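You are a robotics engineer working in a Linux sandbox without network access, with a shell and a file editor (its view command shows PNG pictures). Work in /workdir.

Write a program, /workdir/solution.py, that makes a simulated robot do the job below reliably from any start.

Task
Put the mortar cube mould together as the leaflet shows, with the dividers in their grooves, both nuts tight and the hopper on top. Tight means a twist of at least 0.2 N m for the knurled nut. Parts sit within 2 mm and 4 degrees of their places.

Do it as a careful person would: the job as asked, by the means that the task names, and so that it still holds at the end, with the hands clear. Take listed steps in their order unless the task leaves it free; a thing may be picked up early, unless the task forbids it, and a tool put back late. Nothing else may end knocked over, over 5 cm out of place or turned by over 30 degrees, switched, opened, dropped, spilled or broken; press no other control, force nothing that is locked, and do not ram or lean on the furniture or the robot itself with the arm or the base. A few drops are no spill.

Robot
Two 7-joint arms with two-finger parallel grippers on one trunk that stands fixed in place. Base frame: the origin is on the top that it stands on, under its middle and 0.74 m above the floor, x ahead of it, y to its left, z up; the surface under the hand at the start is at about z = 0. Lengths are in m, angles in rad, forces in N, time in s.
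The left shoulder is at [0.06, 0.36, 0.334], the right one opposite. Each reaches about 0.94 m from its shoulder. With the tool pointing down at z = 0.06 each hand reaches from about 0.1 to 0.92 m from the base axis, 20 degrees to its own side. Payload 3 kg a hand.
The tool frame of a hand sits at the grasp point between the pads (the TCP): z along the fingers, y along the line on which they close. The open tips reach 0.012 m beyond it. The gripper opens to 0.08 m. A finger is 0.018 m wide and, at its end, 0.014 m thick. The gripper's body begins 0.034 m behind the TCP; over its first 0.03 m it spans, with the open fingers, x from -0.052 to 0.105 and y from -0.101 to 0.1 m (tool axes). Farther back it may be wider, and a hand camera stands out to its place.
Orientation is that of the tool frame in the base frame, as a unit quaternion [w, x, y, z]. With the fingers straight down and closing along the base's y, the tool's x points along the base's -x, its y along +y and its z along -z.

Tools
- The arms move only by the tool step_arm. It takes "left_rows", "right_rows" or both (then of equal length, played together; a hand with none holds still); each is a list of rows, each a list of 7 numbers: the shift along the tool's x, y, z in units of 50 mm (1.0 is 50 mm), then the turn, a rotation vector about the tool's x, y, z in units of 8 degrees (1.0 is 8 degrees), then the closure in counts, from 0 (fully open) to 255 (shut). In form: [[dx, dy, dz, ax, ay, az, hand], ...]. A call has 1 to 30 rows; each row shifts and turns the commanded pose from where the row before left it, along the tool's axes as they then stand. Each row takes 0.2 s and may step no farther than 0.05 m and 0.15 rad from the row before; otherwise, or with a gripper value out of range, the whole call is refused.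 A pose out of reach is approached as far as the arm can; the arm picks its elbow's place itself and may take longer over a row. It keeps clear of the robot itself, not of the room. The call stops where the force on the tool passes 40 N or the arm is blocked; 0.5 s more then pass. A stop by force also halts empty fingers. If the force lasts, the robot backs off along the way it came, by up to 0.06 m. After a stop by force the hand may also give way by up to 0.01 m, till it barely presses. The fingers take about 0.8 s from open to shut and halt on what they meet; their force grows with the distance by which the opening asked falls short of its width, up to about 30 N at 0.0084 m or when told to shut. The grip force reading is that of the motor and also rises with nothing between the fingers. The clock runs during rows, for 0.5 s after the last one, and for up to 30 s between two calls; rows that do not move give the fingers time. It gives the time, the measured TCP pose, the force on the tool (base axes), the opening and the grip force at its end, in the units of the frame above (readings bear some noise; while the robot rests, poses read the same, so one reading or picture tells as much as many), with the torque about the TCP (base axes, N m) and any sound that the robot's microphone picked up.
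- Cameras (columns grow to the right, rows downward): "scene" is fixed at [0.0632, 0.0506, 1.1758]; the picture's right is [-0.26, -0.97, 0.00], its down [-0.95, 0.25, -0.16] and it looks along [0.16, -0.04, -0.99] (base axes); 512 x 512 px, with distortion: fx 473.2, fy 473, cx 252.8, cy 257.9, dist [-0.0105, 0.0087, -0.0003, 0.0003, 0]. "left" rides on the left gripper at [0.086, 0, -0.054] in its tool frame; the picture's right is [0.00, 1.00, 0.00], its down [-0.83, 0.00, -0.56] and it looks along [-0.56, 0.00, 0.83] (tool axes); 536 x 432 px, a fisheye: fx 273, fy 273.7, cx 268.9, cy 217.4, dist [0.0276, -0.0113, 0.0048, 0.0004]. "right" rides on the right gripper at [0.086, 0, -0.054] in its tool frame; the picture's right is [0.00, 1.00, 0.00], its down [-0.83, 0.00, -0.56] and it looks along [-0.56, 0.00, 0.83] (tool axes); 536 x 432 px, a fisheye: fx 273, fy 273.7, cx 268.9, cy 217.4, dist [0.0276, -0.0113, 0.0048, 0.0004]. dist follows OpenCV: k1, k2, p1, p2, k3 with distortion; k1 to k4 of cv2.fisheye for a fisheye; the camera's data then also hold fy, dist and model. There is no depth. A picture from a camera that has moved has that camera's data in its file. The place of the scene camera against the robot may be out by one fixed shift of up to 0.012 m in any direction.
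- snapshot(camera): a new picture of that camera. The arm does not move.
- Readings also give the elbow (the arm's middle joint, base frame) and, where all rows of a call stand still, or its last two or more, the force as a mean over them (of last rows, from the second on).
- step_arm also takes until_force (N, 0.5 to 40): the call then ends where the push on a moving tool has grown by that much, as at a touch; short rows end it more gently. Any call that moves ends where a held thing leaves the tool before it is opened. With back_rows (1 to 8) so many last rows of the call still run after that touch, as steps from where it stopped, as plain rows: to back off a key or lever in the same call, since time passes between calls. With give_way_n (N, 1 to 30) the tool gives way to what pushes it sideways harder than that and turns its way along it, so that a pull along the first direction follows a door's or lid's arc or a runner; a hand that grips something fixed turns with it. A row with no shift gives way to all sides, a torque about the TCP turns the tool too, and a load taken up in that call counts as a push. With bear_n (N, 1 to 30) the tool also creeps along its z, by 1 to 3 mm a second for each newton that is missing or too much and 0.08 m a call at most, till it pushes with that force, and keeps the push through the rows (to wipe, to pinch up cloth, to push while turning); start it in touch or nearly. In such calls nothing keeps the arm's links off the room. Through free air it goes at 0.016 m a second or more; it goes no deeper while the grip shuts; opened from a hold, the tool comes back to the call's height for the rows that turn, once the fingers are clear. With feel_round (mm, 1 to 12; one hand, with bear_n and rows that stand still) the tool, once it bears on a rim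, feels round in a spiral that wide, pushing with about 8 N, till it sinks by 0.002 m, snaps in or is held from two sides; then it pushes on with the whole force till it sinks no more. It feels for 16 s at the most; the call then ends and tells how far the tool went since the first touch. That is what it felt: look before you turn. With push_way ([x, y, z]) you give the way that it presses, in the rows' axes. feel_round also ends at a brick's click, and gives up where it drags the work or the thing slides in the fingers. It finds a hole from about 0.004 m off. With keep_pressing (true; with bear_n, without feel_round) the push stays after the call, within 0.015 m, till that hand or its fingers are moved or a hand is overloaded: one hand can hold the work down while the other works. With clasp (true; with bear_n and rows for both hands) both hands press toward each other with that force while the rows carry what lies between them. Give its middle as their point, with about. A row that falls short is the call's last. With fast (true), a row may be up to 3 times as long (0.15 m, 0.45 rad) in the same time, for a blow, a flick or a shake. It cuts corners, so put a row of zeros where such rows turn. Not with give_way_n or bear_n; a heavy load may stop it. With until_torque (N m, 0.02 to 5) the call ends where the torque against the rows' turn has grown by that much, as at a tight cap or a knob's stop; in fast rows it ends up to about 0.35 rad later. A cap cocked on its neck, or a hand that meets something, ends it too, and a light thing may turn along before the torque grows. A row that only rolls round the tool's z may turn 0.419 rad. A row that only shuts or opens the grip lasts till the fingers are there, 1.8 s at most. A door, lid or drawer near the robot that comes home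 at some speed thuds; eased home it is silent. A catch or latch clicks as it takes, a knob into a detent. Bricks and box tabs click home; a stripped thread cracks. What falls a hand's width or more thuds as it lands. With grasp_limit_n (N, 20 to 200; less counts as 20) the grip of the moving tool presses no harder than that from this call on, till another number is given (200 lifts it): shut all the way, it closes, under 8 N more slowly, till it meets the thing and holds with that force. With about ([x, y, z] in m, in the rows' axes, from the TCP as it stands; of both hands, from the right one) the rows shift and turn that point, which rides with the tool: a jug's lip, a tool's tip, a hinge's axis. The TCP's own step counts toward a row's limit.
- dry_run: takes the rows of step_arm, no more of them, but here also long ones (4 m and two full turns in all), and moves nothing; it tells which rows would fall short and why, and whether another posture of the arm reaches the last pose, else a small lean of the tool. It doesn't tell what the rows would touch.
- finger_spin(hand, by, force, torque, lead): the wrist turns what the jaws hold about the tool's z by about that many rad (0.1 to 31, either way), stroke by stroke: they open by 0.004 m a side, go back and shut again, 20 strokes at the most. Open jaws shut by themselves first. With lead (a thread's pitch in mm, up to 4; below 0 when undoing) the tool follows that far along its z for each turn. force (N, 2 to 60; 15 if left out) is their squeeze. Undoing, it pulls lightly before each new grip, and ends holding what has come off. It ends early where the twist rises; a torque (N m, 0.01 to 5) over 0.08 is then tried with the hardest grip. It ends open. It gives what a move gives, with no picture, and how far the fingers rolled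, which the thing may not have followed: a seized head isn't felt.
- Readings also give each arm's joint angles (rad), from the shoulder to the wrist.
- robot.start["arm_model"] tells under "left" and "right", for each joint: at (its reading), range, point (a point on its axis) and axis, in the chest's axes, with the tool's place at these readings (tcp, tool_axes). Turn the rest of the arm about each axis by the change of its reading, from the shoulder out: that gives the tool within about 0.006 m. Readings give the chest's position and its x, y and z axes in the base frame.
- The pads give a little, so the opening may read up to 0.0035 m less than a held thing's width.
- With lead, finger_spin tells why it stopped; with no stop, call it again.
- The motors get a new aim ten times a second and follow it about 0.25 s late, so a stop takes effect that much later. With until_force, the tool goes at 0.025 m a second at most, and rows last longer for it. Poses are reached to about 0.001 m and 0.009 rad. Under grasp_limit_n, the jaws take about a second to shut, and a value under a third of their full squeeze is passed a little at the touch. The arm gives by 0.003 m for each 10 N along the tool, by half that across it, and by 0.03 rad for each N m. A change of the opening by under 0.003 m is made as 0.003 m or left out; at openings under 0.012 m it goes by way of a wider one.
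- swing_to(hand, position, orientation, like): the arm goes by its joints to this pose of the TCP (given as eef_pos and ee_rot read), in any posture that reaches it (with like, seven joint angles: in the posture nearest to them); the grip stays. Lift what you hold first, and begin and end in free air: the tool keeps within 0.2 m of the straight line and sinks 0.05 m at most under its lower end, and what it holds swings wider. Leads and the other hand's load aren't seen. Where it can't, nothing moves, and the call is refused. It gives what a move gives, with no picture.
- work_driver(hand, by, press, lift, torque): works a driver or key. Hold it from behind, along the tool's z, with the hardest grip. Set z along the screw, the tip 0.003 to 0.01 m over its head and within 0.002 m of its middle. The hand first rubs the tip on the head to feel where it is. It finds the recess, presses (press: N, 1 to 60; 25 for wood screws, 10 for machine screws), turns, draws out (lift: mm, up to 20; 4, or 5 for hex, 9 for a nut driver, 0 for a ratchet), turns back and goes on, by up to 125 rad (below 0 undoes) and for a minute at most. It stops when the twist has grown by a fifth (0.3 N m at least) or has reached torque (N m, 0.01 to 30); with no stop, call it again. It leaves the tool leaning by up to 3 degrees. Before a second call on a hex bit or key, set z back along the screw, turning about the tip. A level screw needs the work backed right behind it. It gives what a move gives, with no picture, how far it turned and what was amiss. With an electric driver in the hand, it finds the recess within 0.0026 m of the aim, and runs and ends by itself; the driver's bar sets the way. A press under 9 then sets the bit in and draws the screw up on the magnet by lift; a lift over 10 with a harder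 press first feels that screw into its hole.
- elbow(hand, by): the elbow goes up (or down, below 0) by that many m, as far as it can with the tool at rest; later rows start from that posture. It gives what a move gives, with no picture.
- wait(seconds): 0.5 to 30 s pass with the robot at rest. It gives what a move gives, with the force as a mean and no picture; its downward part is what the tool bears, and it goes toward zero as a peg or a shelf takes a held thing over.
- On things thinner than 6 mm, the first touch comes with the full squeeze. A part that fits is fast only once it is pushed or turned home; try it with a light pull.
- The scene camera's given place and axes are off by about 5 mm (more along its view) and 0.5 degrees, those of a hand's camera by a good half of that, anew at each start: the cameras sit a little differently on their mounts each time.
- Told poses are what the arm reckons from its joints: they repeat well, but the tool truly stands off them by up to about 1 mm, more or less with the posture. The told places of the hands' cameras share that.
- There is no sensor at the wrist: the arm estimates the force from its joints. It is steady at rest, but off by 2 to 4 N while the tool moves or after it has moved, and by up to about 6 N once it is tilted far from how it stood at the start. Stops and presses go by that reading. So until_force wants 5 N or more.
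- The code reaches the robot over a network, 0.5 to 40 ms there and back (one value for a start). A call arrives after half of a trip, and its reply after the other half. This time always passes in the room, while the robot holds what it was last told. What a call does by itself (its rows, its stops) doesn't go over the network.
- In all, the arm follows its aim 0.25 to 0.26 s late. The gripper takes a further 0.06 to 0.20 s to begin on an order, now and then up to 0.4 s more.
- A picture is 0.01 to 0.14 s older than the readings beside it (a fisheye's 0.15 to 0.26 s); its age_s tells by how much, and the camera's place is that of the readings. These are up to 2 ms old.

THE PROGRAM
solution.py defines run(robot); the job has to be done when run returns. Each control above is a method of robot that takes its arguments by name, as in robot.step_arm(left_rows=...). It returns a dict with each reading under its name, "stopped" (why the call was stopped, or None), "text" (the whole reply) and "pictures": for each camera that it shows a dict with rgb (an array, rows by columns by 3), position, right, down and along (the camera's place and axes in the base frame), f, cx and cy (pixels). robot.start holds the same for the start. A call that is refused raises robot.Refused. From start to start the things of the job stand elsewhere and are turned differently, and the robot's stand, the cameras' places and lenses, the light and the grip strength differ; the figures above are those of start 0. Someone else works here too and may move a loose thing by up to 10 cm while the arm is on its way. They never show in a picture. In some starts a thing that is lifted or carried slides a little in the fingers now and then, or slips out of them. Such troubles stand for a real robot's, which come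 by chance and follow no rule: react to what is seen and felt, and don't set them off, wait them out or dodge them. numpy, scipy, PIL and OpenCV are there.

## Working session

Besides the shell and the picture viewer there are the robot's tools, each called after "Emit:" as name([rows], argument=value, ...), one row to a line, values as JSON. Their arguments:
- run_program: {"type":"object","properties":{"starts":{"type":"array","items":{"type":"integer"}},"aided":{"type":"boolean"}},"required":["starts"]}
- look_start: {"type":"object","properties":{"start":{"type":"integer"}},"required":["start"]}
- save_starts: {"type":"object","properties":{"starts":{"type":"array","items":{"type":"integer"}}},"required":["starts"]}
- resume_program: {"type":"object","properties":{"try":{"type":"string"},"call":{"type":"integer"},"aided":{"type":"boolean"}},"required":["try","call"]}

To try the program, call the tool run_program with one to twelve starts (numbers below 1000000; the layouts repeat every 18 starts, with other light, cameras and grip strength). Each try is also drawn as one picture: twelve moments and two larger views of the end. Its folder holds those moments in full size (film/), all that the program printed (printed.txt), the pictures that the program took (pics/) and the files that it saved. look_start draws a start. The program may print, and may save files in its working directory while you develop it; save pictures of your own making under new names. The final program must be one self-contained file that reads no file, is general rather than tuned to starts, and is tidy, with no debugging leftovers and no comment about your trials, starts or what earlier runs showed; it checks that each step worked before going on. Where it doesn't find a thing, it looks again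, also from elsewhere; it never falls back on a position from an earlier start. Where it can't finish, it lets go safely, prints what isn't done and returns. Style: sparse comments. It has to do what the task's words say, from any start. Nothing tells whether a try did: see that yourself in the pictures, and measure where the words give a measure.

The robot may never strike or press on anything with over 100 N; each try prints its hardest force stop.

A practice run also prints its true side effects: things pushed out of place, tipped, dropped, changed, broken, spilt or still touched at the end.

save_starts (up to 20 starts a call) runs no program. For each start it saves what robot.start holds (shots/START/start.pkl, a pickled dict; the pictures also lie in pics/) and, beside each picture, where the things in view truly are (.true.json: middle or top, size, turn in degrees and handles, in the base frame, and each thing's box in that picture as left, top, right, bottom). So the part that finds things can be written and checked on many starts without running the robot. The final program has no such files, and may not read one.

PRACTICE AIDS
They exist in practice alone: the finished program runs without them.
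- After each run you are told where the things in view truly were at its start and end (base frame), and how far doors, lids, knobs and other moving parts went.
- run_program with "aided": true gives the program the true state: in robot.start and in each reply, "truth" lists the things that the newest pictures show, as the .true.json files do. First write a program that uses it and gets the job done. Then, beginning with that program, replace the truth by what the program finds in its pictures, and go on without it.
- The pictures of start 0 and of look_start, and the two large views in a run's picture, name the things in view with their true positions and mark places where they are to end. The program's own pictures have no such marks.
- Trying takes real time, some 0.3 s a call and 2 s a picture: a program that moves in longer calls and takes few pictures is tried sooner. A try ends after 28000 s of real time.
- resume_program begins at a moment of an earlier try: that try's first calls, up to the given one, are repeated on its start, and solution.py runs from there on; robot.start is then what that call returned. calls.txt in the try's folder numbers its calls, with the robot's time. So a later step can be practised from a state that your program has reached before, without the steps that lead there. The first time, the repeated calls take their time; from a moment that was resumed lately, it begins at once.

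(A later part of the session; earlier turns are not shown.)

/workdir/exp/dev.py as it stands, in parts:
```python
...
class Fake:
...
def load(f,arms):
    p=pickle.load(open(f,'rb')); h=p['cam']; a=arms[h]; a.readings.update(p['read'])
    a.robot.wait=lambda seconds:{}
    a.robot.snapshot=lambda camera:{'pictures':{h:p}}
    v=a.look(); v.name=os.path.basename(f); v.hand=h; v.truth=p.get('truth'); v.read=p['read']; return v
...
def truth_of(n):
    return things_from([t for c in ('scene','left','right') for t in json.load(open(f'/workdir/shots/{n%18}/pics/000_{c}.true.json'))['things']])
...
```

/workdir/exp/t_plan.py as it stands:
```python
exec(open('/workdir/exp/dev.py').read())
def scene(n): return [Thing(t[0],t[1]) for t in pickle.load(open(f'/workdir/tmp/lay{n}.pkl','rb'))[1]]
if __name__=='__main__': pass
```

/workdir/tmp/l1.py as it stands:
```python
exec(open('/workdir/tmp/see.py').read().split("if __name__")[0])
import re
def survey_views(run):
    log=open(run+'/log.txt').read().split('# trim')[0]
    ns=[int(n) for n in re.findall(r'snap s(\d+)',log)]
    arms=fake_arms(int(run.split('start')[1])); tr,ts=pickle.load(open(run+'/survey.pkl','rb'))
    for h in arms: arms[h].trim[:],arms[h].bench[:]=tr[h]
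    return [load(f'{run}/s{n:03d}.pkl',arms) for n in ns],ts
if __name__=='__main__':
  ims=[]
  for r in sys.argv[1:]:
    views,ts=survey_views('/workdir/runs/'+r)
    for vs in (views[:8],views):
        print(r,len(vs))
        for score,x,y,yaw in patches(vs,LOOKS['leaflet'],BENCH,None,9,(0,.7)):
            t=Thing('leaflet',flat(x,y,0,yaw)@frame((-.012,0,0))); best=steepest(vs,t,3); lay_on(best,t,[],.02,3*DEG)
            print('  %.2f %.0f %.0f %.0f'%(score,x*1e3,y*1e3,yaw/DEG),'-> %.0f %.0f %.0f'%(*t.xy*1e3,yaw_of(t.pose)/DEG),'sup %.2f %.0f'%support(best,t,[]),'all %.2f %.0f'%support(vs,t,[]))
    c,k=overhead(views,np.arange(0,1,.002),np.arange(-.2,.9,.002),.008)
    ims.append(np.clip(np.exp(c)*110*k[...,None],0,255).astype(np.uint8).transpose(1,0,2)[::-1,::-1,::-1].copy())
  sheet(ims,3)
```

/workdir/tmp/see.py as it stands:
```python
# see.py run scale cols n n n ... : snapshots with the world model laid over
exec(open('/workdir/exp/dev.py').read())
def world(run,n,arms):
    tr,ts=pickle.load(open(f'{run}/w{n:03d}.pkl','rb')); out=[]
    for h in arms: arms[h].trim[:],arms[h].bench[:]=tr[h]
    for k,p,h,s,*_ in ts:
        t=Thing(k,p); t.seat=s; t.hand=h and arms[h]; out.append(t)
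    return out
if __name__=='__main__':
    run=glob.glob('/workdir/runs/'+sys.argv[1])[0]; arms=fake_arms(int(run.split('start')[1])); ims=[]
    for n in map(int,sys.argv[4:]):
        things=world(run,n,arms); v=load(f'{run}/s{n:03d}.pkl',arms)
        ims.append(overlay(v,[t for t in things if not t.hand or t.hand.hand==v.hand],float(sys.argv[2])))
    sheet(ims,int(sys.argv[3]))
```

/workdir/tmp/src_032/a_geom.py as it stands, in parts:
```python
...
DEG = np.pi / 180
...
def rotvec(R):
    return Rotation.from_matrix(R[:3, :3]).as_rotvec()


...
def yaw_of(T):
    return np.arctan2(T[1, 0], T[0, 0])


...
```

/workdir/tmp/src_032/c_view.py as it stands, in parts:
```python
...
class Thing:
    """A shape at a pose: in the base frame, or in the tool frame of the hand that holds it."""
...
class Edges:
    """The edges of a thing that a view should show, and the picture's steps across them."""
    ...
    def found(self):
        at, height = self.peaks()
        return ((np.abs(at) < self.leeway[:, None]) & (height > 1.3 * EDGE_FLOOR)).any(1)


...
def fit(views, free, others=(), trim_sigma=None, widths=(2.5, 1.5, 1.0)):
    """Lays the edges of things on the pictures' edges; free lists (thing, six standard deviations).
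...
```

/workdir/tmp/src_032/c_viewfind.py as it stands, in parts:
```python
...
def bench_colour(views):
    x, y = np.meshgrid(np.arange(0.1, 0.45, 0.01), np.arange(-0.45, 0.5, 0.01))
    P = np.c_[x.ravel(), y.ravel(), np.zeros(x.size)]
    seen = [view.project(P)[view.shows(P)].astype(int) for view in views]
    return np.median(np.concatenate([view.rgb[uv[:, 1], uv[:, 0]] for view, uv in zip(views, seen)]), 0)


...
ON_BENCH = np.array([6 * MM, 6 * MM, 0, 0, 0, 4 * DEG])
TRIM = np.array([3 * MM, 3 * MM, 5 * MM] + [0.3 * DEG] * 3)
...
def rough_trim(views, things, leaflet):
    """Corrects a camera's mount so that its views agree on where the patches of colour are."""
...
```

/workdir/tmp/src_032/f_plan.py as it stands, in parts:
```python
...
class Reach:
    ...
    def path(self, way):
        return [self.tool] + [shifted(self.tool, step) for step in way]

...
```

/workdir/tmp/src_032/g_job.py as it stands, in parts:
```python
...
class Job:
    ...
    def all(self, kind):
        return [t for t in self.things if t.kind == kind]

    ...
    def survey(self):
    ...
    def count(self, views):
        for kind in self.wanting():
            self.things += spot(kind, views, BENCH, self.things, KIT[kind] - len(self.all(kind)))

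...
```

```bash
cd /workdir && export OMP_NUM_THREADS=1 && sed -n 66,404p runs/032_start24/log.txt | grep "^#\|^snap" | cut -c1-120 | awk '/^snap/{s=$2;next}{print s,$0}' | head -90
```

```text
 ## c59 plan middle wall right 2.4 from [162 1] grasp [46 0] pitch -10 skew 0 seat [0 0] cpu 2
s017 # confirm middle wall Missing('the middle wall is not where it was') [161.7 0.8 0.0][-0.0 -0.0 86.7] [0.19 803.57]
s017 ## c65 TROUBLE Missing('the middle wall is not where it was')
s022 ## hunt middle wall s18+5 [161.8 10.4 -3.1][-0.0 -0.0 86.7] up [0.00 -0.00 1.00] 0.51 cpu 5
s022 ## hunt divider s18+5 [98.6 -44.5 5.6][-0.0 0.0 176.1] up [-0.00 0.00 1.00] 0.59 cpu 5
s022 ## hunt divider s18+5 [100.6 -5.9 5.7][-0.0 0.0 -4.1] up [-0.00 -0.00 1.00] 0.65 cpu 5
s022 ## c85 plan middle wall right 2.0 from [162 10] grasp [46 0] pitch -10 skew 0 seat [0 0] cpu 2
s023 # confirm middle wall Missing('the middle wall is not where it was') [161.8 10.4 -3.1][-0.0 -0.0 86.7] [0.26 804.45]
s023 ## c89 TROUBLE Missing('the middle wall is not where it was')
s028 ## hunt middle wall s24+5 [165.4 10.0 -2.8][-4.1 -4.7 86.6] up [0.01 -0.10 1.00] 0.58 cpu 5
s028 ## c108 plan middle wall right 2.5 from [165 10] grasp [46 0] pitch -10 skew 0 seat [0 0] cpu 3
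s029 # confirm middle wall  [166.1 9.7 -2.8][-4.1 -4.7 86.8] [0.48 1092.39]
s030 # confirm middle wall  [165.6 9.1 -2.8][-4.1 -4.7 86.6] [0.41 774.43]
s031 # confirm middle wall  [165.4 8.1 -2.8][-4.1 -4.7 87.2] [0.36 609.37]
s032 # feel middle wall [-0.6 0.1 -0.6][0.0 0.4 0.1] 0.27
s033 # feel middle wall [-0.3 0.4 -1.2][0.1 0.1 0.2] 0.42
s033 # sight [0.87 1192.95] [326.9 91.3 -0.3][0.1 -0.1 -100.6] seat off [0.0 0.0 0.0][0.0 0.0 0.0]
s033 # part in seat frame [-0.5 0.8 97.1][0.0 -0.2 -0.5]
s034 # feel middle wall [-0.4 0.5 -1.4][0.1 0.2 0.2] 0.30
s034 # sight [0.72 1217.75] [327.0 91.1 0.2][0.1 -0.2 -100.6] seat off [0.0 0.0 0.0][0.0 0.0 0.0]
s034 # part in seat frame [-0.2 0.3 70.3][0.1 -0.0 -0.2]
s035 # feel middle wall [-0.1 0.9 -1.4][0.2 0.2 0.3] 0.26
s035 # part in seat frame Slid('the middle wall has shifted in the fingers')
s035 ## c130 TROUBLE Slid('the middle wall has shifted in the fingers')
s035 ## c131 plan middle wall right 0.8 from [-39 1] grasp [46 1] pitch -10 skew 0 to [560.0 -320.0 0.0][0.0 0.0 90.0] cpu 0
s036 # feel middle wall [-0.3 0.2 -0.1][0.0 0.1 0.0] 0.15
s037 # feel middle wall [-0.2 0.2 -0.1][0.0 0.0 0.1] 0.19
s038 # confirm middle wall  [556.8 -318.6 0.0][0.0 -0.0 90.0] [0.98 838.66]
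s038 ## c146 plan middle wall right 5.2 from [557 -319] grasp [24 0] pitch 0 skew 0 seat [0 0] cpu 4
s039 # confirm middle wall  [560.5 -319.3 0.0][-0.0 0.0 90.0] [0.88 844.49]
s040 # confirm middle wall  [560.8 -318.5 0.0][-0.0 0.0 90.0] [0.99 812.65]
s041 # confirm middle wall  [561.0 -318.6 0.0][-0.0 0.0 90.1] [0.99 582.19]
s042 # feel middle wall [2.7 0.1 -1.4][0.0 1.3 -0.1] 0.18
s043 # feel middle wall [2.5 0.3 -1.3][0.0 1.3 -0.1] 0.26
s043 # part in seat frame Slid('the middle wall has shifted in the fingers')
s043 ## c163 TROUBLE Slid('the middle wall has shifted in the fingers')
s043 ## c164 plan middle wall right 0.0 from [27 0] grasp [27 -0] pitch -1 skew 0 to [520.0 -360.0 0.0][0.0 0.0 45.0] cpu 0
s044 # feel middle wall [0.3 0.1 -2.4][0.0 -0.8 -0.1] 0.32
s045 # feel middle wall [0.2 0.2 -2.4][0.0 -0.8 -0.1] 0.16
s046 # confirm middle wall  [523.1 -360.8 0.0][-0.0 0.0 44.5] [0.82 855.07]
s046 ## c177 plan middle wall right 0.0 from [523 -361] grasp [0 0] pitch 0 skew 0 seat [0 0] cpu 0
s047 # confirm middle wall  [523.2 -361.0 0.0][-0.0 0.0 44.6] [0.75 888.54]
s048 # confirm middle wall  [523.6 -360.5 0.0][-0.0 0.0 44.6] [0.96 850.87]
s049 # confirm middle wall  [523.6 -360.6 0.0][-0.0 0.0 44.6] [0.98 595.15]
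s050 # feel middle wall [-0.0 0.5 -0.3][0.1 -0.1 -0.0] 0.03
s051 # feel middle wall [-0.2 0.3 -0.3][0.1 -0.1 -0.1] 0.12
s051 # part in seat frame Slid('the middle wall has shifted in the fingers')
s051 ## c195 TROUBLE Slid('the middle wall has shifted in the fingers')
s051 ## c196 plan middle wall right 0.0 from [-0 0] grasp [-0 -0] pitch 0 skew 0 to [560.0 -320.0 0.0][0.0 0.0 45.0] cpu 0
s052 # feel middle wall [-0.2 -0.1 -0.0][-0.0 0.0 0.0] 0.08
s053 # feel middle wall [-0.0 -0.0 0.0][-0.0 0.0 0.0] 0.11
s054 # confirm middle wall  [561.4 -322.3 -0.0][-0.0 0.0 44.8] [0.88 920.55]
s054 ## c208 plan middle wall right 0.4 from [561 -322] grasp [-24 0] pitch 0 skew 0 seat [0 0] cpu 1
s055 # confirm middle wall  [561.4 -322.3 -0.0][-0.0 0.0 44.8] [0.81 882.55]
s056 # confirm middle wall  [561.7 -322.0 0.0][-0.0 0.0 44.8] [0.97 862.40]
s057 # confirm middle wall  [561.7 -322.0 0.0][-0.0 0.0 44.8] [0.92 671.72]
s058 # feel middle wall [-1.0 0.3 -1.2][0.0 -0.5 0.0] 0.27
s059 # feel middle wall [-0.5 0.5 -1.8][0.1 -0.2 -0.0] 0.28
s059 # part in seat frame Slid('the middle wall has shifted in the fingers')
s059 ## c228 TROUBLE Slid('the middle wall has shifted in the fingers')
s059 ## c229 plan middle wall right 0.0 from [-25 1] grasp [-24 -1] pitch 0 skew 0 to [560.0 -320.0 0.0][0.0 0.0 45.0] cpu 0
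s060 # feel middle wall [-0.3 -0.1 0.0][-0.0 -0.1 -0.0] 0.19
s061 # feel middle wall [-0.1 -0.1 0.1][-0.0 -0.1 -0.1] 0.26
s062 # confirm middle wall  [560.5 -321.9 -0.0][-0.0 0.0 44.0] [0.46 909.22]
s062 ## c242 plan middle wall right 0.4 from [560 -322] grasp [-24 0] pitch 0 skew 0 seat [0 0] cpu 1
s063 # confirm middle wall  [560.8 -322.7 -0.0][-0.0 0.0 44.7] [0.90 886.17]
s064 # confirm middle wall  [561.1 -322.5 0.0][-0.0 0.0 44.6] [0.87 850.42]
s065 # confirm middle wall  [561.0 -322.2 0.0][-0.0 0.0 44.6] [0.90 634.01]
s066 # feel middle wall [-0.2 0.3 0.4][0.0 0.1 0.0] 0.09
s067 # feel middle wall [-0.7 0.5 0.4][0.1 0.1 0.1] 0.07
s067 # part in seat frame Slid('the middle wall has shifted in the fingers')
s067 ## c261 TROUBLE Slid('the middle wall has shifted in the fingers')
s067 ## c262 plan middle wall right 0.0 from [-25 0] grasp [-25 -0] pitch -0 skew 0 to [560.0 -320.0 0.0][0.0 0.0 45.0] cpu 0
s068 # feel middle wall [-0.4 0.1 0.1][0.0 -0.0 -0.0] 0.12
s069 # feel middle wall [-0.7 0.2 0.1][0.0 -0.0 -0.0] 0.21
s070 # confirm middle wall  [562.2 -322.6 -0.0][-0.0 0.0 44.7] [0.88 923.51]
s070 ## c274 plan middle wall right 0.5 from [562 -323] grasp [-24 0] pitch 0 skew 0 seat [0 0] cpu 1
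s071 # confirm middle wall  [561.9 -323.0 -0.0][-0.0 0.0 44.7] [0.90 889.00]
s072 # confirm middle wall  [562.4 -322.6 -0.0][-0.0 0.0 44.7] [0.88 849.29]
s073 # confirm middle wall  [562.5 -322.5 0.0][-0.0 0.0 44.7] [0.96 647.67]
s074 # feel middle wall [-0.2 -0.8 0.0][-0.1 0.4 -0.2] 0.73
s075 # feel middle wall [0.1 -1.7 -0.0][-0.3 0.3 0.3] 0.98
s075 # sight [0.95 1006.26] [327.0 92.3 -0.2][0.0 -0.0 -100.7] seat off [0.0 0.0 0.0][0.0 0.0 0.0]
s075 # part in seat frame [0.6 -1.5 96.2][0.4 0.4 -0.5]
s076 # feel middle wall [-0.1 -2.1 -0.1][-0.4 0.3 0.3] 0.92
s076 # sight [0.94 1126.67] [326.8 92.3 -0.3][0.0 0.0 -100.7] seat off [0.0 0.0 0.0][0.0 0.0 0.0]
s076 # part in seat frame [0.0 -0.5 71.1][0.1 -0.0 -0.1]
s077 # feel middle wall [-0.1 -2.1 -0.1][-0.4 0.3 0.3] 0.94
s077 # sight [0.90 1153.24] [326.7 92.2 -0.2][0.0 0.0 -100.7] seat off [0.0 0.0 0.0][0.0 0.0 0.0]
s077 # part in seat frame [-0.1 -0.5 64.1][0.2 0.0 -0.1]
```

```bash
cd /workdir && export OMP_NUM_THREADS=1 && sed -n 1,66p runs/032_start24/log.txt | grep -v " wait " | cut -c1-150; python - <<'EOF'
exec(open('/workdir/exp/dev.py').read())
tr,ts=pickle.load(open('runs/032_start24/survey.pkl','rb'))
for t in truth_of(24):
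    k,p=min(((k,p) for k,p,*_ in ts if k==t.kind),key=lambda a:np.linalg.norm(a[1][:2,3]-t.xy))
    print(t.kind,t.xy*1e3,round(yaw_of(t.pose)/DEG),(p[:2,3]-t.xy)*1e3)
EOF
python tmp/see.py 032_start24 1 3 17 18 19 20 23 29
```

```text
c1 1s step_arm l n=4  p=[496.4 452.1 360.3] F=[1.2 -0.6 -0.5] Tz=-0.06 w=0.08
c2 3s step_arm r n=4  p=[572.7 -361.0 360.6] F=[0.1 -0.2 -0.6] Tz=-0.01 w=0.08
c3 4s swing_to r n=0  p=[328.7 -543.6 617.0] F=[-0.5 0.5 0.3] Tz=-0.07 w=0.08 J=[-0.57 -0.60 -0.02 1.90 -0.01 1.84 -0.59] dq=0.03
c4 7s swing_to l n=0  p=[280.7 600.1 339.4] F=[2.2 0.6 0.1] Tz=-0.03 w=0.08 J=[-0.67 -0.39 0.05 2.44 -0.32 1.58 -0.56] dq=0.01
snap s000 left
c7 10s swing_to l n=0  p=[419.6 419.8 339.7] F=[1.1 0.0 -0.4] Tz=-0.01 w=0.08 J=[-0.13 -0.46 -0.02 2.49 -0.04 1.29 -0.14] dq=0.01
snap s001 left
c10 13s swing_to l n=0  p=[449.6 99.7 340.0] F=[1.9 -0.7 -0.7] Tz=0.01 w=0.08 J=[0.61 -0.15 -0.06 2.20 0.09 1.25 0.52] dq=0.01
snap s002 left
c13 16s swing_to l n=0  p=[259.6 120.0 340.2] F=[2.4 -0.4 -1.7] Tz=-0.06 w=0.08 J=[0.85 -0.45 -0.18 2.49 0.29 1.56 0.63] dq=0.03
snap s003 left
c16 18s swing_to l n=0  p=[400.7 319.7 474.0] F=[2.5 0.3 -0.4] Tz=-0.05 w=0.08 J=[0.12 -0.52 -0.09 2.19 0.15 1.70 0.01] dq=0.01
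c17 20s swing_to l n=0  p=[328.4 544.1 616.8] F=[0.8 -0.2 -1.3] Tz=0.04 w=0.08 J=[-0.57 -0.60 -0.02 1.90 -0.01 1.84 -0.58] dq=0.03
c18 22s swing_to r n=0  p=[279.7 -600.0 339.8] F=[-1.4 0.0 1.1] Tz=0.05 w=0.08 J=[-0.76 -0.39 0.13 2.44 -0.29 1.58 -0.58] dq=0.02
snap s004 right
c21 25s swing_to r n=0  p=[420.0 -419.8 339.4] F=[-0.8 -1.3 -0.7] Tz=-0.02 w=0.08 J=[-0.14 -0.46 -0.01 2.49 -0.04 1.29 -0.14] dq=0.00
snap s005 right
c24 28s swing_to r n=0  p=[450.0 -99.6 339.7] F=[-1.8 -0.3 0.7] Tz=0.07 w=0.08 J=[0.61 -0.16 -0.05 2.20 0.09 1.24 0.53] dq=0.00
snap s006 right
c27 30s swing_to r n=0  p=[259.6 -120.0 340.3] F=[-0.6 0.1 0.7] Tz=-0.04 w=0.08 J=[0.84 -0.46 -0.17 2.49 0.29 1.56 0.63] dq=0.04
snap s007 right
c30 40s swing_to r n=0  p=[195.3 117.8 189.9] F=[-0.4 -0.3 0.1] Tz=-0.07 w=0.08 J=[1.13 0.07 0.17 2.40 -0.02 0.68 1.55] dq=0.06
snap s008 right
c33 43s swing_to r n=0  p=[195.2 117.9 189.8] F=[-1.1 -0.8 0.1] Tz=0.06 w=0.08 J=[1.04 0.07 0.26 2.40 -0.03 0.68 0.01] dq=0.15
snap s009 right
c36 47s swing_to r n=0  p=[195.6 117.5 189.6] F=[-0.5 1.0 0.4] Tz=0.09 w=0.08 J=[1.15 0.07 0.14 2.40 -0.02 0.68 -1.55] dq=0.04
snap s010 right
c39 51s swing_to r n=0  p=[195.3 117.5 190.4] F=[-0.7 1.0 0.5] Tz=-0.01 w=0.08 J=[1.05 0.07 0.24 2.40 -0.03 0.68 -3.08] dq=0.14
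snap s011 right
c42 54s swing_to r n=0  p=[507.2 -200.9 414.3] F=[0.0 1.1 -0.7] Tz=0.03 w=0.08 J=[0.24 -0.27 0.11 2.15 -0.02 1.26 -1.84] dq=0.02
c43 57s swing_to r n=0  p=[328.1 -543.9 616.6] F=[0.9 0.9 -0.2] Tz=-0.04 w=0.08 J=[-0.57 -0.60 -0.02 1.90 -0.01 1.84 -0.58] dq=0.03
c44 60s swing_to l n=0  p=[195.7 118.1 190.1] F=[2.2 -1.1 -0.3] Tz=0.0 w=0.08 J=[0.27 -0.96 1.02 3.00 0.94 1.04 1.56] dq=0.01
snap s012 left
c47 64s swing_to l n=0  p=[195.1 118.0 190.0] F=[1.3 -0.6 -0.3] Tz=-0.13 w=0.08 J=[0.26 -0.97 1.03 3.00 0.95 1.05 0.00] dq=0.00
snap s013 left
c50 68s swing_to l n=0  p=[195.0 117.5 189.5] F=[1.4 -0.1 -0.1] Tz=0.07 w=0.08 J=[0.27 -0.97 1.03 3.00 0.96 1.05 -1.55] dq=0.01
snap s014 left
c53 72s swing_to l n=0  p=[195.2 117.6 190.0] F=[0.8 -0.7 1.6] Tz=-0.02 w=0.08 J=[0.27 -0.96 1.02 3.00 0.95 1.04 -3.09] dq=0.01
snap s015 left
# trim left [-3.0 4.2 -3.9][0.2 -0.1 0.0]
# trim right [0.9 3.4 -0.4][-0.3 0.3 0.5]
# things 20 cpu 21
c56 90s swing_to l n=0  p=[199.0 0.4 217.1] F=[0.4 1.4 -0.7] Tz=-0.03 w=0.08 J=[0.77 -0.43 0.59 2.90 1.46 0.33 -1.93] dq=0.01
c57 92s swing_to l n=0  p=[239.0 108.2 119.2] F=[1.7 -1.4 -0.1] Tz=0.02 w=0.08 J=[1.08 0.10 0.36 2.79 1.93 -0.39 -0.73] dq=0.18
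snap s016 left
# confirm base  [325.6 90.9 0.0][0.0 -0.0 79.2] [0.80 1395.55]
# label contrast 6.5916257
## label None base yaw -101
## c59 plan middle wall right 2.4 from [162 1] grasp [46 0] pitch -10 skew 0 seat [0 0] cpu 2
base [328.  91.] -101 [-0.89 -0.18]
middle wall [163.   9.] -93 [-1.31 -8.25]
side wall [  7. 188.] -49 [-0.98 -0.02]
side wall [ 252. -173.] 94 [-0.99 -3.11]
divider [233. 416.] 0 [0.69 0.63]
divider [234. 378.] 0 [-0.27  0.49]
divider [234. 340.] 0 [0.07 0.41]
divider [234. 302.] 0 [0.18 0.32]
clamp bar [353. 307.] -29 [-0.18 -0.41]
divider [101.  -7.] -4 [-0.79 -1.15]
divider [ 98. -45.] -4 [ 0.45 -1.01]
divider [ 96. -82.] -4 [-0.43 -1.56]
divider [  94. -120.] -4 [-0.92 -1.1 ]
clamp bar [459. 477.] -129 [ 0.12 -0.21]
hopper [ 420. -262.] -4 [-1.63 -3.86]
nut [349. 425.] 110 [ 0.16 -0.67]
```

View /workdir/tmp/m.png

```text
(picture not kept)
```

```bash
cd /workdir && sed -n 100,224p src/c_viewfind.py
```

```text
    P = np.c_[x.ravel(), y.ravel(), np.zeros(x.size)]
    seen = [view.project(P)[view.shows(P)].astype(int) for view in views]
    return np.median(np.concatenate([view.rgb[uv[:, 1], uv[:, 0]] for view, uv in zip(views, seen)]), 0)


KIT = {"leaflet": 1, "base": 1, "hopper": 1, "rack": 2, "wall": 3, "clamp bar": 2, "nut": 2, "divider": 8}
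BENCH = ((-0.14, 0.8), (-0.8, 0.92))
ON_BENCH = np.array([6 * MM, 6 * MM, 0, 0, 0, 4 * DEG])
TRIM = np.array([3 * MM, 3 * MM, 5 * MM] + [0.3 * DEG] * 3)


def steepest(views, thing, count):
    """The views that show a thing best."""
    def worth(view):
        sight = view.eye - thing.pose[:3, 3]
        corners = apply(thing.pose, thing.shape.points[::len(thing.shape.points) // 20 + 1])
        return view.shows(corners).mean() * unit(sight)[2] ** 3 / np.linalg.norm(sight)
    return [v for w, v in sorted(((worth(v), v) for v in views), key=lambda pair: -pair[0])[:count] if w > 0]


def lay_on(views, thing, others, span=8 * MM, turn=4 * DEG):
    """Finds the exact place of a thing that stands level and is known roughly."""
    if not views:
        return
    size = np.abs(thing.shape.bounds()).max()
    pixel = min(np.linalg.norm(v.eye - thing.pose[:3, 3]) / v.focal[0] for v in views)
    turn = 0 if thing.kind == "nut" and tilt_of(thing.pose) < 0.5 else turn
    while span > 1.5 * pixel:
        pitch = max(0.7 * pixel, span / 8)
        steps = grid((span, pitch), (span, pitch), None, None, None, (turn, max(pitch / size, turn / 8)) if turn else None)
        search(views, thing, others, steps, min(40, (span + turn * size) / pixel + 3))
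        span, turn = span / 3, turn / 3
    fit(views, [(thing, ON_BENCH * (1, 1, 1, 1, 1, turn > 0))], others)


def rough_trim(views, things, leaflet):
    """Corrects a camera's mount so that its views agree on where the patches of colour are."""
    rows = []
    for (k, thing), view in itertools.product(enumerate(things), views):
        look = LOOKS[thing.kind]
        outline = apply(thing.pose, [(x * MM, y * MM, 0.02) for x, y in rectangle(*look[2])])
        if unit(view.eye - outline)[:, 2].min() > 0.7 and view.shows(outline).all():
            for score, x, y, _ in patches([view], look, square(thing.xy, 0.015), leaflet, 1, (yaw_of(thing.pose), 0.08)):
                if score > 0.5:
                    rows.append((k, view.told, unit(apply(inv(view.pose), (x, y, look[1] * MM))), look[1] * MM))
    if len(rows) < 8:
        return
    index, told, sight, height = (np.array(column) for column in zip(*rows))

    def misses(v):
        cameras = told @ nudge(v * TRIM)
        way = np.einsum("nij,nj->ni", cameras[:, :3, :3], sight)
        xy = cameras[:, :2, 3] + way[:, :2] * ((height - cameras[:, 2, 3]) / way[:, 2])[:, None]
        same = index[:, None] == index
        return np.r_[(xy - same @ xy / same.sum(1)[:, None]).ravel() / (1.5 * MM), v]

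    views[0].trim[:] = nudge(least_squares(misses, np.zeros(6), loss="soft_l1").x * TRIM)


def tell_wall(views, wall):
    """How plainly the +y and the -y face of a wall show grooves."""
    depth = np.zeros(2)
    for (side, y), view in itertools.product(enumerate((5.3, -5.3)), views):
        for sign, places in ((1, GROOVES), (-1, (-86, -48, 0, 48, 86))):
            P = apply(view.place(wall), np.array([(x, v, WALL_HEIGHT) for x in places for v in (y, 0)]) * MM)
            grey = view.sample(view.project(P)[None])[0].mean(1)
            seen = view.shows(P).reshape(-1, 2).all(1)
            if seen.any():
                depth[side] += sign * np.mean((grey[1::2] - grey[::2])[seen]) / len(views)
    return depth


def label_contrast(view, base, others):
    """How much more patterned the middle of the base's -y face is than its flanks; None if it is hidden."""
    x = np.arange(-85, 86, 1.0)
    P = apply(base, np.array([(u, -75, z) for z in (6, 8, 10) for u in x]) * MM)
    seen = view.shows(P)
    for other in others:
        seen &= ~hidden_by(other.shape.boxes, other.pose, view.eye, P)
    grey = view.sample(view.project(P).reshape(3, -1, 2)).mean(2)
    pattern = np.abs(cv2.blur(grey, (2, 1)) - cv2.blur(grey, (9, 1))).ravel()
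    middle, flanks = np.tile(np.abs(x) < 33, 3) & seen, np.tile(np.abs(x) > 43, 3) & seen
    return np.median(pattern[middle]) / np.median(pattern[flanks]) if min(middle.sum(), flanks.sum()) > 100 else None


def overlap(a, b):
    if {a.kind, b.kind} == {"divider", "rack"} or b.kind == "leaflet" != a.kind:
        return False
    other = Obstacles()
    other.add(b.shape.extent() * (1, 1, 10), levelled(b.pose, 0), 0)
    return other.to_boxes(a.shape.extent() * (1, 1, 10), levelled(a.pose, 0)[None])[0] < -3 * MM


def spot(kind, views, area, things, count):
    """Up to count things of a kind that stand in the area, apart from the things known."""
    leaflet = next((t for t in things if t.kind == "leaflet"), None)
    slots = [t.pose @ frame((0, y * MM, RACK_FLOOR * MM)) for t in things if t.kind == "rack" for y in RACK_SLOTS]
    found, robot = [], Obstacles()
    for boxes, y in ((MAST[:2], 0), (PEDESTAL, 0.36), (PEDESTAL, -0.36)):
        robot.add(boxes, flat(0.06 * (y != 0), y), 0)
    for score, x, y, yaw in patches(views, LOOKS[kind], area, leaflet, 3 * count + 6,
                                    (0, 0.7 if kind == "leaflet" else np.pi / 2)):
        thing = Thing(kind, flat(x, y, 0, yaw))
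        if kind == "leaflet":
            thing.pose = thing.pose @ frame((-0.012, 0, 0))
        if kind == "divider":
            thing.pose = next((T for T in slots if np.linalg.norm(T[:2, 3] - (x, y)) < 0.014), thing.pose)
        known = things + [t for _, t in found if count > 1]
        if robot.to_boxes(thing.shape.extent(), thing.pose[None])[0] < -0.012 or any(overlap(thing, t) for t in known):
            continue
        best = steepest(views, thing, 3)
        lay_on(best, thing, known, 0.02 if kind == "leaflet" else 4 * MM, 3 * DEG)
        share, length = support(best, thing, known)
        if kind == "leaflet":
            share *= min(1, length / 1100)
        if score + share > 0.85:
            found.append((score + share, thing))
        if sum(worth > 1.2 for worth, _ in found) == count:
            break
    return [thing for _, thing in sorted(found, key=lambda pair: -pair[0])[:count]]


IN_HAND = np.array([1 * MM, 0.6 * MM, 0.6 * MM, 0.3 * DEG, 0.5 * DEG, 0.3 * DEG])
```

```bash
cd /workdir && export OMP_NUM_THREADS=1 && cat exp/t_survey.py; cat tmp/l3.py; python - <<'EOF'
import glob,re,numpy as np
for f in sorted(glob.glob('/workdir/runs/02[0-3]_start*/log.txt')+glob.glob('/workdir/runs/032_start*/log.txt')):
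    Y={'left':[],'right':[]}; T={}
    for l in open(f):
        if l.startswith('snap'): h=l.split()[2]
        if l.startswith('# trim'): T[l.split()[2]]=l.split(None,3)[3].strip()
        if l.startswith('# feel') and 'hopper' not in l: Y[h].append(float(l.split('[')[1].split()[1]))
    print(f[14:25],*[f"{T.get(h)} y={np.median(Y[h]) if Y[h] else 9:.1f} " for h in Y])
EOF
```

```text
# replays the survey on saved pictures: t_survey.py 010_start21 ...
exec(open('/workdir/exp/t_plan.py').read().split('if __na'+'me__')[0])
def replay(run,first=8,count=16):
    n=int(run.split('start')[1]); job=Job(Fake(n)); arms={a.hand:a for a in job.arms}
    vs=[load(f,arms) for f in sorted(glob.glob(f'/workdir/runs/{run}/s[0-9]*.pkl'))[:count]]
    return n,job,vs
def compare(n,things):
    T=truth_of(n); out=[]
    for u in T:
        c=[t for t in things if t.kind==u.kind and np.hypot(*(u.xy-t.xy))<.01]
        if not c: out.append(f'MISSED {u.kind} {u.xy}')
        elif u.kind!='nut' and abs(wrap(yaw_of(c[0].pose)-yaw_of(u.pose),np.pi*(2 if u.kind=='base' else 1)))>.05: out.append(f'YAW {u.kind} {u.xy}')
    return len(things),out
def survey(run):
    n,job,vs=replay(run); views={a:[v for v in vs if v.hand==a.hand] for a in job.arms}; high={a:[v for v in views[a] if v.eye[2]>.33] for a in views}
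    it={a:iter(high[a]) for a in views}; t0=time.time()
    for a in job.arms: a.move=lambda *x,**k:None; a.look=lambda a=a:next(it[a])
    left={a:len(high[a]) for a in views}
    def bring(a,T): left[a]-=1; return left[a]>=0
    job.bring=bring; job.spin_views=lambda a:(DEBUG.clear(),globals().__setitem__('FIRST',len(job.things)),[v for v in views[a] if v.eye[2]<=.33])[2]
    job.find_label=lambda:None; job.glances=lambda *a,**k:iter(()); job.glance=lambda *a,**k:None
    job.survey(); T=truth_of(n); print(run,'first',FIRST,compare(n,job.things),f'{time.time()-t0:.0f}s')
    line=''
    for k in KIT:
        c=[(s,h,t in job.things) for kk,s,h,t in DEBUG if kk==k]
        line+=f' {k[:4]}:'+','.join(f'{s*100:.0f}/{h*100:.0f}'+('' if ok else 'x') for s,h,ok in c)
    print("   ",line,np.array(job.grooves).round().tolist(),flush=True)
    pickle.dump(({a.hand:(a.trim,a.bench) for a in job.arms},[(t.kind,t.pose) for t in job.things]),open(f'/workdir/tmp/new{n%18}.pkl','wb'))
if __name__=='__main__':
    for r in sys.argv[1:]: survey(r)
exec(open('/workdir/tmp/l1.py').read().split("if __name__=='__main__':\n  ims")[0])
runs=sorted(glob.glob('/workdir/runs/*/survey.pkl'),key=lambda f:(int(f.split('start')[1].split('/')[0])%18,f))
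k=int(sys.argv[1])
for f in runs[k::2]:
    r=os.path.dirname(f); n=int(r.split('start')[1])
    views,ts=survey_views(r); ref=pickle.load(open(f'/workdir/tmp/lay{n%18}.pkl','rb'))[1]
    line='%2d %s'%(n%18,r.split('/')[-1])
    for vs in (views[:8],views):
        things=[]
        for kind in KIT: things+=spot(kind,vs,BENCH,things,KIT[kind])
        bad=[(t.kind,int(d*1e3)) for t in things for d in [min(np.linalg.norm(t.xy-p[:2,3]) for kk,p,*_ in ref if t.kind in kk)] if d>(.016 if t.kind=='leaflet' else .004)]
        line+=' | %d %s'%(len(things),bad or '')
    print(line,flush=True)
020_start36 None y=0.1  None y=0.6 
020_start43 None y=0.2  None y=0.1 
020_start45 None y=0.2  None y=0.2 
020_start46 None y=0.2  None y=0.1 
020_start47 None y=0.2  None y=0.1 
020_start48 None y=0.0  None y=0.1 
020_start49 None y=0.3  None y=0.3 
020_start53 None y=0.5  None y=0.4 
021_start14 [0.4 1.7 -1.5][0.0 -0.3 0.2] y=0.1  [4.5 1.3 -1.1][-0.2 -0.1 0.3] y=0.2 
021_start19 [-0.8 1.3 -0.2][0.4 -0.2 0.4] y=0.2  [1.5 0.5 1.4][0.1 -0.1 0.2] y=0.0 
021_start26 [-1.5 3.3 4.7][0.1 0.2 0.1] y=0.3  [0.5 4.9 1.2][-0.1 0.1 0.1] y=0.2 
021_start33 [-0.7 1.2 -5.0][-0.0 -0.1 0.1] y=0.1  [-2.0 -0.4 -4.7][-0.0 0.2 -0.0] y=0.3 
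021_start38 [0.2 0.3 -4.5][-0.2 -0.1 -0.4] y=0.4  [-1.6 2.0 0.2][0.1 0.3 0.5] y=-0.1 
021_start40 [0.1 1.3 5.4][0.0 -0.0 -0.1] y=0.1  [2.7 2.1 -3.8][-0.0 0.1 0.1] y=-0.1 
021_start42 [-0.2 -0.7 4.6][-0.1 0.1 0.1] y=-0.1  [-0.5 2.7 1.1][-0.1 0.0 0.0] y=0.1 
021_start43 [4.2 0.6 0.2][-0.0 -0.1 0.1] y=0.1  [2.0 -1.1 2.4][-0.6 0.1 -0.2] y=0.3 
021_start45 [-0.4 2.1 5.7][-0.0 0.0 0.1] y=0.0  [-0.8 2.4 1.8][-0.2 0.0 -0.1] y=0.1 
021_start46 [-3.0 1.2 2.9][-0.1 0.1 -0.0] y=-0.1  [-1.5 1.6 -5.7][-0.3 0.2 -0.4] y=0.1 
021_start47 [-2.1 1.2 -2.5][0.3 0.3 0.0] y=0.2  [2.0 1.1 -3.1][-0.2 0.1 0.0] y=0.3 
021_start53 [0.6 2.5 -3.2][-0.2 0.0 -0.2] y=0.4  [3.0 3.3 -1.7][-0.1 -0.3 0.1] y=0.4 
022_start0/ [0.5 -0.3 -2.1][-0.1 0.1 -0.1] y=0.3  [-0.5 0.1 -4.3][-0.1 -0.2 0.2] y=0.2 
022_start10 [-1.9 1.2 0.1][-0.1 0.0 -0.1] y=0.1  [-1.0 1.6 -7.3][-0.3 0.0 0.2] y=0.2 
022_start12 [1.6 1.9 -0.7][0.2 -0.0 0.2] y=-0.1  [1.4 1.3 -3.3][-0.0 -0.2 -0.0] y=0.0 
022_start13 [-0.4 1.3 -1.8][0.1 0.2 0.2] y=0.4  [1.9 0.7 1.9][-0.2 0.2 0.0] y=0.4 
022_start16 [-0.2 2.3 -2.9][-0.4 -0.2 0.1] y=0.2  [1.4 2.7 3.0][-0.2 0.2 -0.3] y=0.1 
022_start18 [-2.0 1.1 -5.0][0.1 -0.3 0.1] y=0.2  [1.0 0.9 -0.1][-0.1 0.3 -0.1] y=0.1 
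022_start21 [2.7 1.2 -8.6][-0.2 -0.2 -0.0] y=0.5  [-1.6 2.3 5.6][0.1 0.0 -0.1] y=0.3 
022_start22 [-1.0 0.1 0.5][-0.1 -0.0 0.3] y=9.0  [2.6 1.3 3.2][0.2 -0.0 0.1] y=9.0 
022_start3/ [-2.1 0.2 2.1][-0.3 0.1 0.1] y=0.4  [1.9 0.5 -2.3][-0.4 -0.0 -0.0] y=0.3 
022_start4/ [-1.2 -0.3 1.6][-0.1 -0.2 -0.1] y=9.0  [-2.6 -0.8 4.0][-0.2 -0.1 0.2] y=9.0 
022_start46 [-2.9 1.1 2.9][-0.2 0.1 -0.0] y=0.1  [-1.5 1.7 -5.5][-0.3 0.2 -0.4] y=0.2 
022_start5/ [-1.9 -0.4 -3.8][0.1 0.1 0.1] y=0.0  [-0.1 1.2 0.8][0.0 0.5 0.1] y=0.0 
023_start54 [1.0 -0.7 0.5][-0.0 0.0 -0.5] y=0.2  [-0.9 -1.0 -4.5][-0.1 0.2 0.2] y=0.2 
023_start57 [-2.0 2.6 -2.6][-0.5 -0.1 0.1] y=0.1  [3.0 5.0 -0.0][-0.2 -0.3 0.4] y=0.2 
023_start58 [-0.8 4.7 3.2][0.1 0.2 0.1] y=0.1  [1.8 2.4 -0.5][0.3 -0.2 0.2] y=0.0 
023_start59 [-0.8 2.4 -1.3][0.2 0.0 0.0] y=0.0  [0.0 2.7 -1.9][-0.1 0.3 -0.4] y=0.1 
023_start60 [-1.6 2.9 1.4][0.1 0.2 0.2] y=0.2  [1.0 2.1 -2.3][0.2 0.1 -0.2] y=0.1 
023_start64 [-1.6 0.9 -4.3][0.2 0.1 0.2] y=0.5  [0.1 0.8 1.8][0.1 0.1 -0.2] y=0.2 
023_start66 [2.1 -0.3 -1.9][0.1 0.1 -0.2] y=0.3  [0.9 0.8 -2.6][-0.1 0.0 0.1] y=0.2 
023_start67 [0.1 -1.0 4.6][-0.1 -0.2 -0.1] y=0.4  [-0.5 -1.1 2.0][-0.1 -0.0 0.2] y=0.2 
023_start70 [-1.1 -0.3 4.6][-0.3 -0.1 -0.4] y=0.2  [1.2 2.9 -3.9][-0.3 0.3 -0.2] y=0.0 
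023_start71 [-1.5 1.1 -3.5][-0.1 0.1 0.0] y=0.3  [-0.4 2.4 3.9][-0.0 -0.1 0.3] y=0.1 
023_start76 [-0.3 -2.9 2.5][-0.1 0.1 0.3] y=0.3  [2.3 2.3 -5.1][0.2 0.1 0.0] y=0.2 
023_start82 [0.6 -1.0 -5.6][-0.2 0.3 0.3] y=0.2  [-1.6 1.9 -0.7][0.0 0.1 -0.1] y=0.1 
032_start24 [-3.0 4.2 -3.9][0.2 -0.1 0.0] y=0.4  [0.9 3.4 -0.4][-0.3 0.3 0.5] y=-0.3 
032_start25 [1.6 0.8 2.3][-0.3 0.1 0.2] y=0.3  [-0.3 -1.5 -0.8][-0.3 0.0 -0.2] y=0.0 
032_start27 [-2.5 -0.1 1.3][-0.1 0.3 -0.0] y=0.1  [0.9 3.3 -1.7][-0.3 0.3 0.4] y=0.1 
032_start28 [-0.9 -0.3 5.6][0.0 0.1 -0.0] y=0.3  [0.8 -0.7 4.2][0.2 -0.1 -0.1] y=0.2 
032_start30 [0.8 0.1 0.3][-0.0 0.1 0.0] y=-0.1  [2.0 2.4 -1.0][0.1 0.0 0.2] y=0.1 
032_start35 [1.2 0.8 -1.5][-0.2 0.2 0.0] y=0.1  [-0.1 0.7 -2.7][0.1 0.1 0.0] y=0.2 
032_start41 [-2.9 2.5 0.4][-0.3 -0.3 -0.0] y=0.1  [-0.5 3.9 -1.2][0.0 -0.0 0.1] y=0.1 
032_start44 [-1.4 0.7 3.6][-0.2 -0.0 -0.0] y=0.1  [-0.2 2.1 1.5][-0.1 -0.0 -0.3] y=0.0 
032_start51 [1.7 0.3 -2.6][0.2 0.0 0.0] y=0.3  [-1.8 1.9 2.9][-0.3 -0.1 -0.1] y=0.2 
032_start55 [0.5 2.8 0.4][-0.0 0.0 -0.1] y=0.3  [2.0 1.4 -0.8][-0.2 0.1 -0.0] y=0.3 
032_start56 [-0.2 5.5 -4.3][-0.2 0.0 0.2] y=0.2  [0.0 3.4 -2.8][0.1 -0.1 0.1] y=0.2 
032_start94 [1.8 0.8 -1.0][0.1 0.3 -0.0] y=0.4  [0.4 -1.0 0.3][-0.1 0.1 -0.1] y=-0.1 
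```

```bash
cd /workdir && export OMP_NUM_THREADS=1 && mkdir -p tmp/sv && cat > tmp/v1.py <<'EOF'
# replay the survey up to the fine trim and cache
exec(open('/workdir/exp/dev.py').read())
def svviews(run):
    n=int(run.split('start')[1]); job=Job(Fake(n)); arms={a.hand:a for a in job.arms}
    k=0
    for l in open(run+'/log.txt'):
        if l.startswith('# trim') or l.startswith('# things'): break
        k+=l.startswith('snap')
    vs=[load(f'{run}/s{i:03d}.pkl',arms) for i in range(k)]
    views={a:[v for v in vs if v.hand==a.hand and v.tool[2,3]>.17] for a in job.arms}
    for a in job.arms: a.bench[:]=bench_colour(views[a][:4])
    return job,views
RUNS=[os.path.dirname(f) for f in sorted(glob.glob('/workdir/runs/0[23]*/survey.pkl')) if '# trim' in open(os.path.dirname(f)+'/log.txt').read()]
if __name__=='__main__':
  for run in RUNS[int(sys.argv[1])::2]:
    job,views=svviews(run); every=sum(views.values(),[])
    job.count([v for v in every if v.tool[2,3]>.3]); first=[(t.kind,t.pose) for t in job.things]
    for arm in job.arms: rough_trim(views[arm], [t for t in job.things if t.kind not in ("leaflet", "rack", "hopper")], job.all("leaflet")[0])
    job.things=[]; job.count(every)
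    pickle.dump(([a.trim for a in job.arms],[(t.kind,t.pose) for t in job.things],first),open('/workdir/tmp/sv/'+run.split('/')[-1]+'.pkl','wb'))
EOF
time (python tmp/v1.py 0 & python tmp/v1.py 1; wait); ls tmp/sv | wc -l
```

```text
48
real	5m12.796s
user	10m16.059s
sys	0m1.969s
```

```bash
cd /workdir && export OMP_NUM_THREADS=1 && cat > tmp/v2.py <<'EOF'
exec(open('/workdir/tmp/v1.py').read().split("if __name__")[0])
def s6(T): return str(np.round(np.r_[T[:3,3]*1e3,rotvec(T)/DEG],1))
def cached(run):
    job,views=svviews(run); tr,ts,_=pickle.load(open('/workdir/tmp/sv/'+run.split('/')[-1]+'.pkl','rb'))
    for a,T in zip(job.arms,tr): a.trim[:]=T
    job.things=[Thing(k,p) for k,p in ts]; return job,views
def share(vs,things):
    E=[e for v in vs for t in things for e in [Edges(v,t,things,2.5)] if len(e)]
    return sum(e.length@e.found() for e in E)/sum(e.length.sum() for e in E)
if __name__=='__main__':
  for run in sys.argv[1:]:
    job,views=cached('/workdir/runs/'+run)
    for arm in job.arms:
        copies = [Thing(t.kind, t.pose) for t in job.things]; free=[t for t in copies if t.kind!='leaflet']
        print(run,arm.hand,'rough',s6(arm.trim),'%.2f'%share(views[arm],free))
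        for r in range(4):
            t0=time.time(); fit(views[arm], [(t, ON_BENCH) for t in free], copies, TRIM, (2, 1.5, 1, 1)); dt=time.time()-t0
            print('   ',s6(arm.trim),'%.2f'%share(views[arm],free),'%.1fs'%dt)
EOF
python tmp/v2.py 032_start24 032_start56 023_start57
```

```text
032_start24 left rough [-4.3  4.5 -5.   0.2  0.  -0.1] 0.66
    [-3.1  4.3 -4.   0.2 -0.  -0. ] 0.87 1.7s
    [-3.1  4.2 -4.   0.2 -0.1 -0. ] 0.87 1.7s
    [-3.1  4.2 -4.   0.2 -0.  -0. ] 0.87 1.7s
    [-3.1  4.2 -4.   0.2 -0.  -0. ] 0.87 1.7s
032_start24 right rough [ 0.5  3.8 -1.5  0.   0.   0.1] 0.47
    [ 1.   2.9 -0.4 -0.4  0.4  0.5] 0.75 1.4s
    [ 3.2  3.5  0.2 -0.4  0.2  0.4] 0.88 1.5s
    [ 3.3  3.5  0.2 -0.4  0.2  0.4] 0.88 1.4s
    [ 3.3  3.5  0.2 -0.4  0.2  0.4] 0.88 1.4s
032_start56 left rough [-0.3  6.4 -6.  -0.1  0.   0.2] 0.74
    [-0.2  5.5 -4.3 -0.2  0.   0.2] 0.87 1.7s
    [-0.2  5.5 -4.3 -0.2  0.   0.2] 0.87 1.5s
    [-0.2  5.5 -4.3 -0.2  0.   0.2] 0.87 1.6s
    [-0.2  5.5 -4.3 -0.2  0.   0.2] 0.87 1.7s
032_start56 right rough [-0.2  4.3 -3.4  0.2  0.   0.1] 0.89
    [ 0.   3.4 -2.8  0.1 -0.1  0.1] 0.91 1.6s
    [ 0.   3.4 -2.8  0.1 -0.1  0.1] 0.91 1.6s
    [ 0.   3.4 -2.8  0.1 -0.1  0.1] 0.91 1.6s
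    [ 0.   3.4 -2.8  0.1 -0.1  0.1] 0.91 1.6s
023_start57 left rough [ 0.   1.2 -4.5 -0.5  0.   0.1] 0.60
    [-2.   2.6 -2.5 -0.5 -0.1  0.1] 0.92 1.6s
    [-2.   2.6 -2.5 -0.5 -0.1  0.1] 0.92 1.7s
    [-2.   2.6 -2.5 -0.5 -0.1  0.1] 0.92 1.6s
    [-2.   2.6 -2.5 -0.5 -0.1  0.1] 0.92 1.6s
023_start57 right rough [ 0.5  4.5 -1.2 -0.  -0.2  0.4] 0.60
    [ 3.   5.  -0.  -0.2 -0.3  0.4] 0.89 1.6s
    [ 3.   5.   0.  -0.2 -0.3  0.4] 0.89 1.6s
    [ 3.   5.   0.  -0.2 -0.3  0.4] 0.89 1.6s
    [ 3.   5.   0.  -0.2 -0.3  0.4] 0.89 1.5s
```

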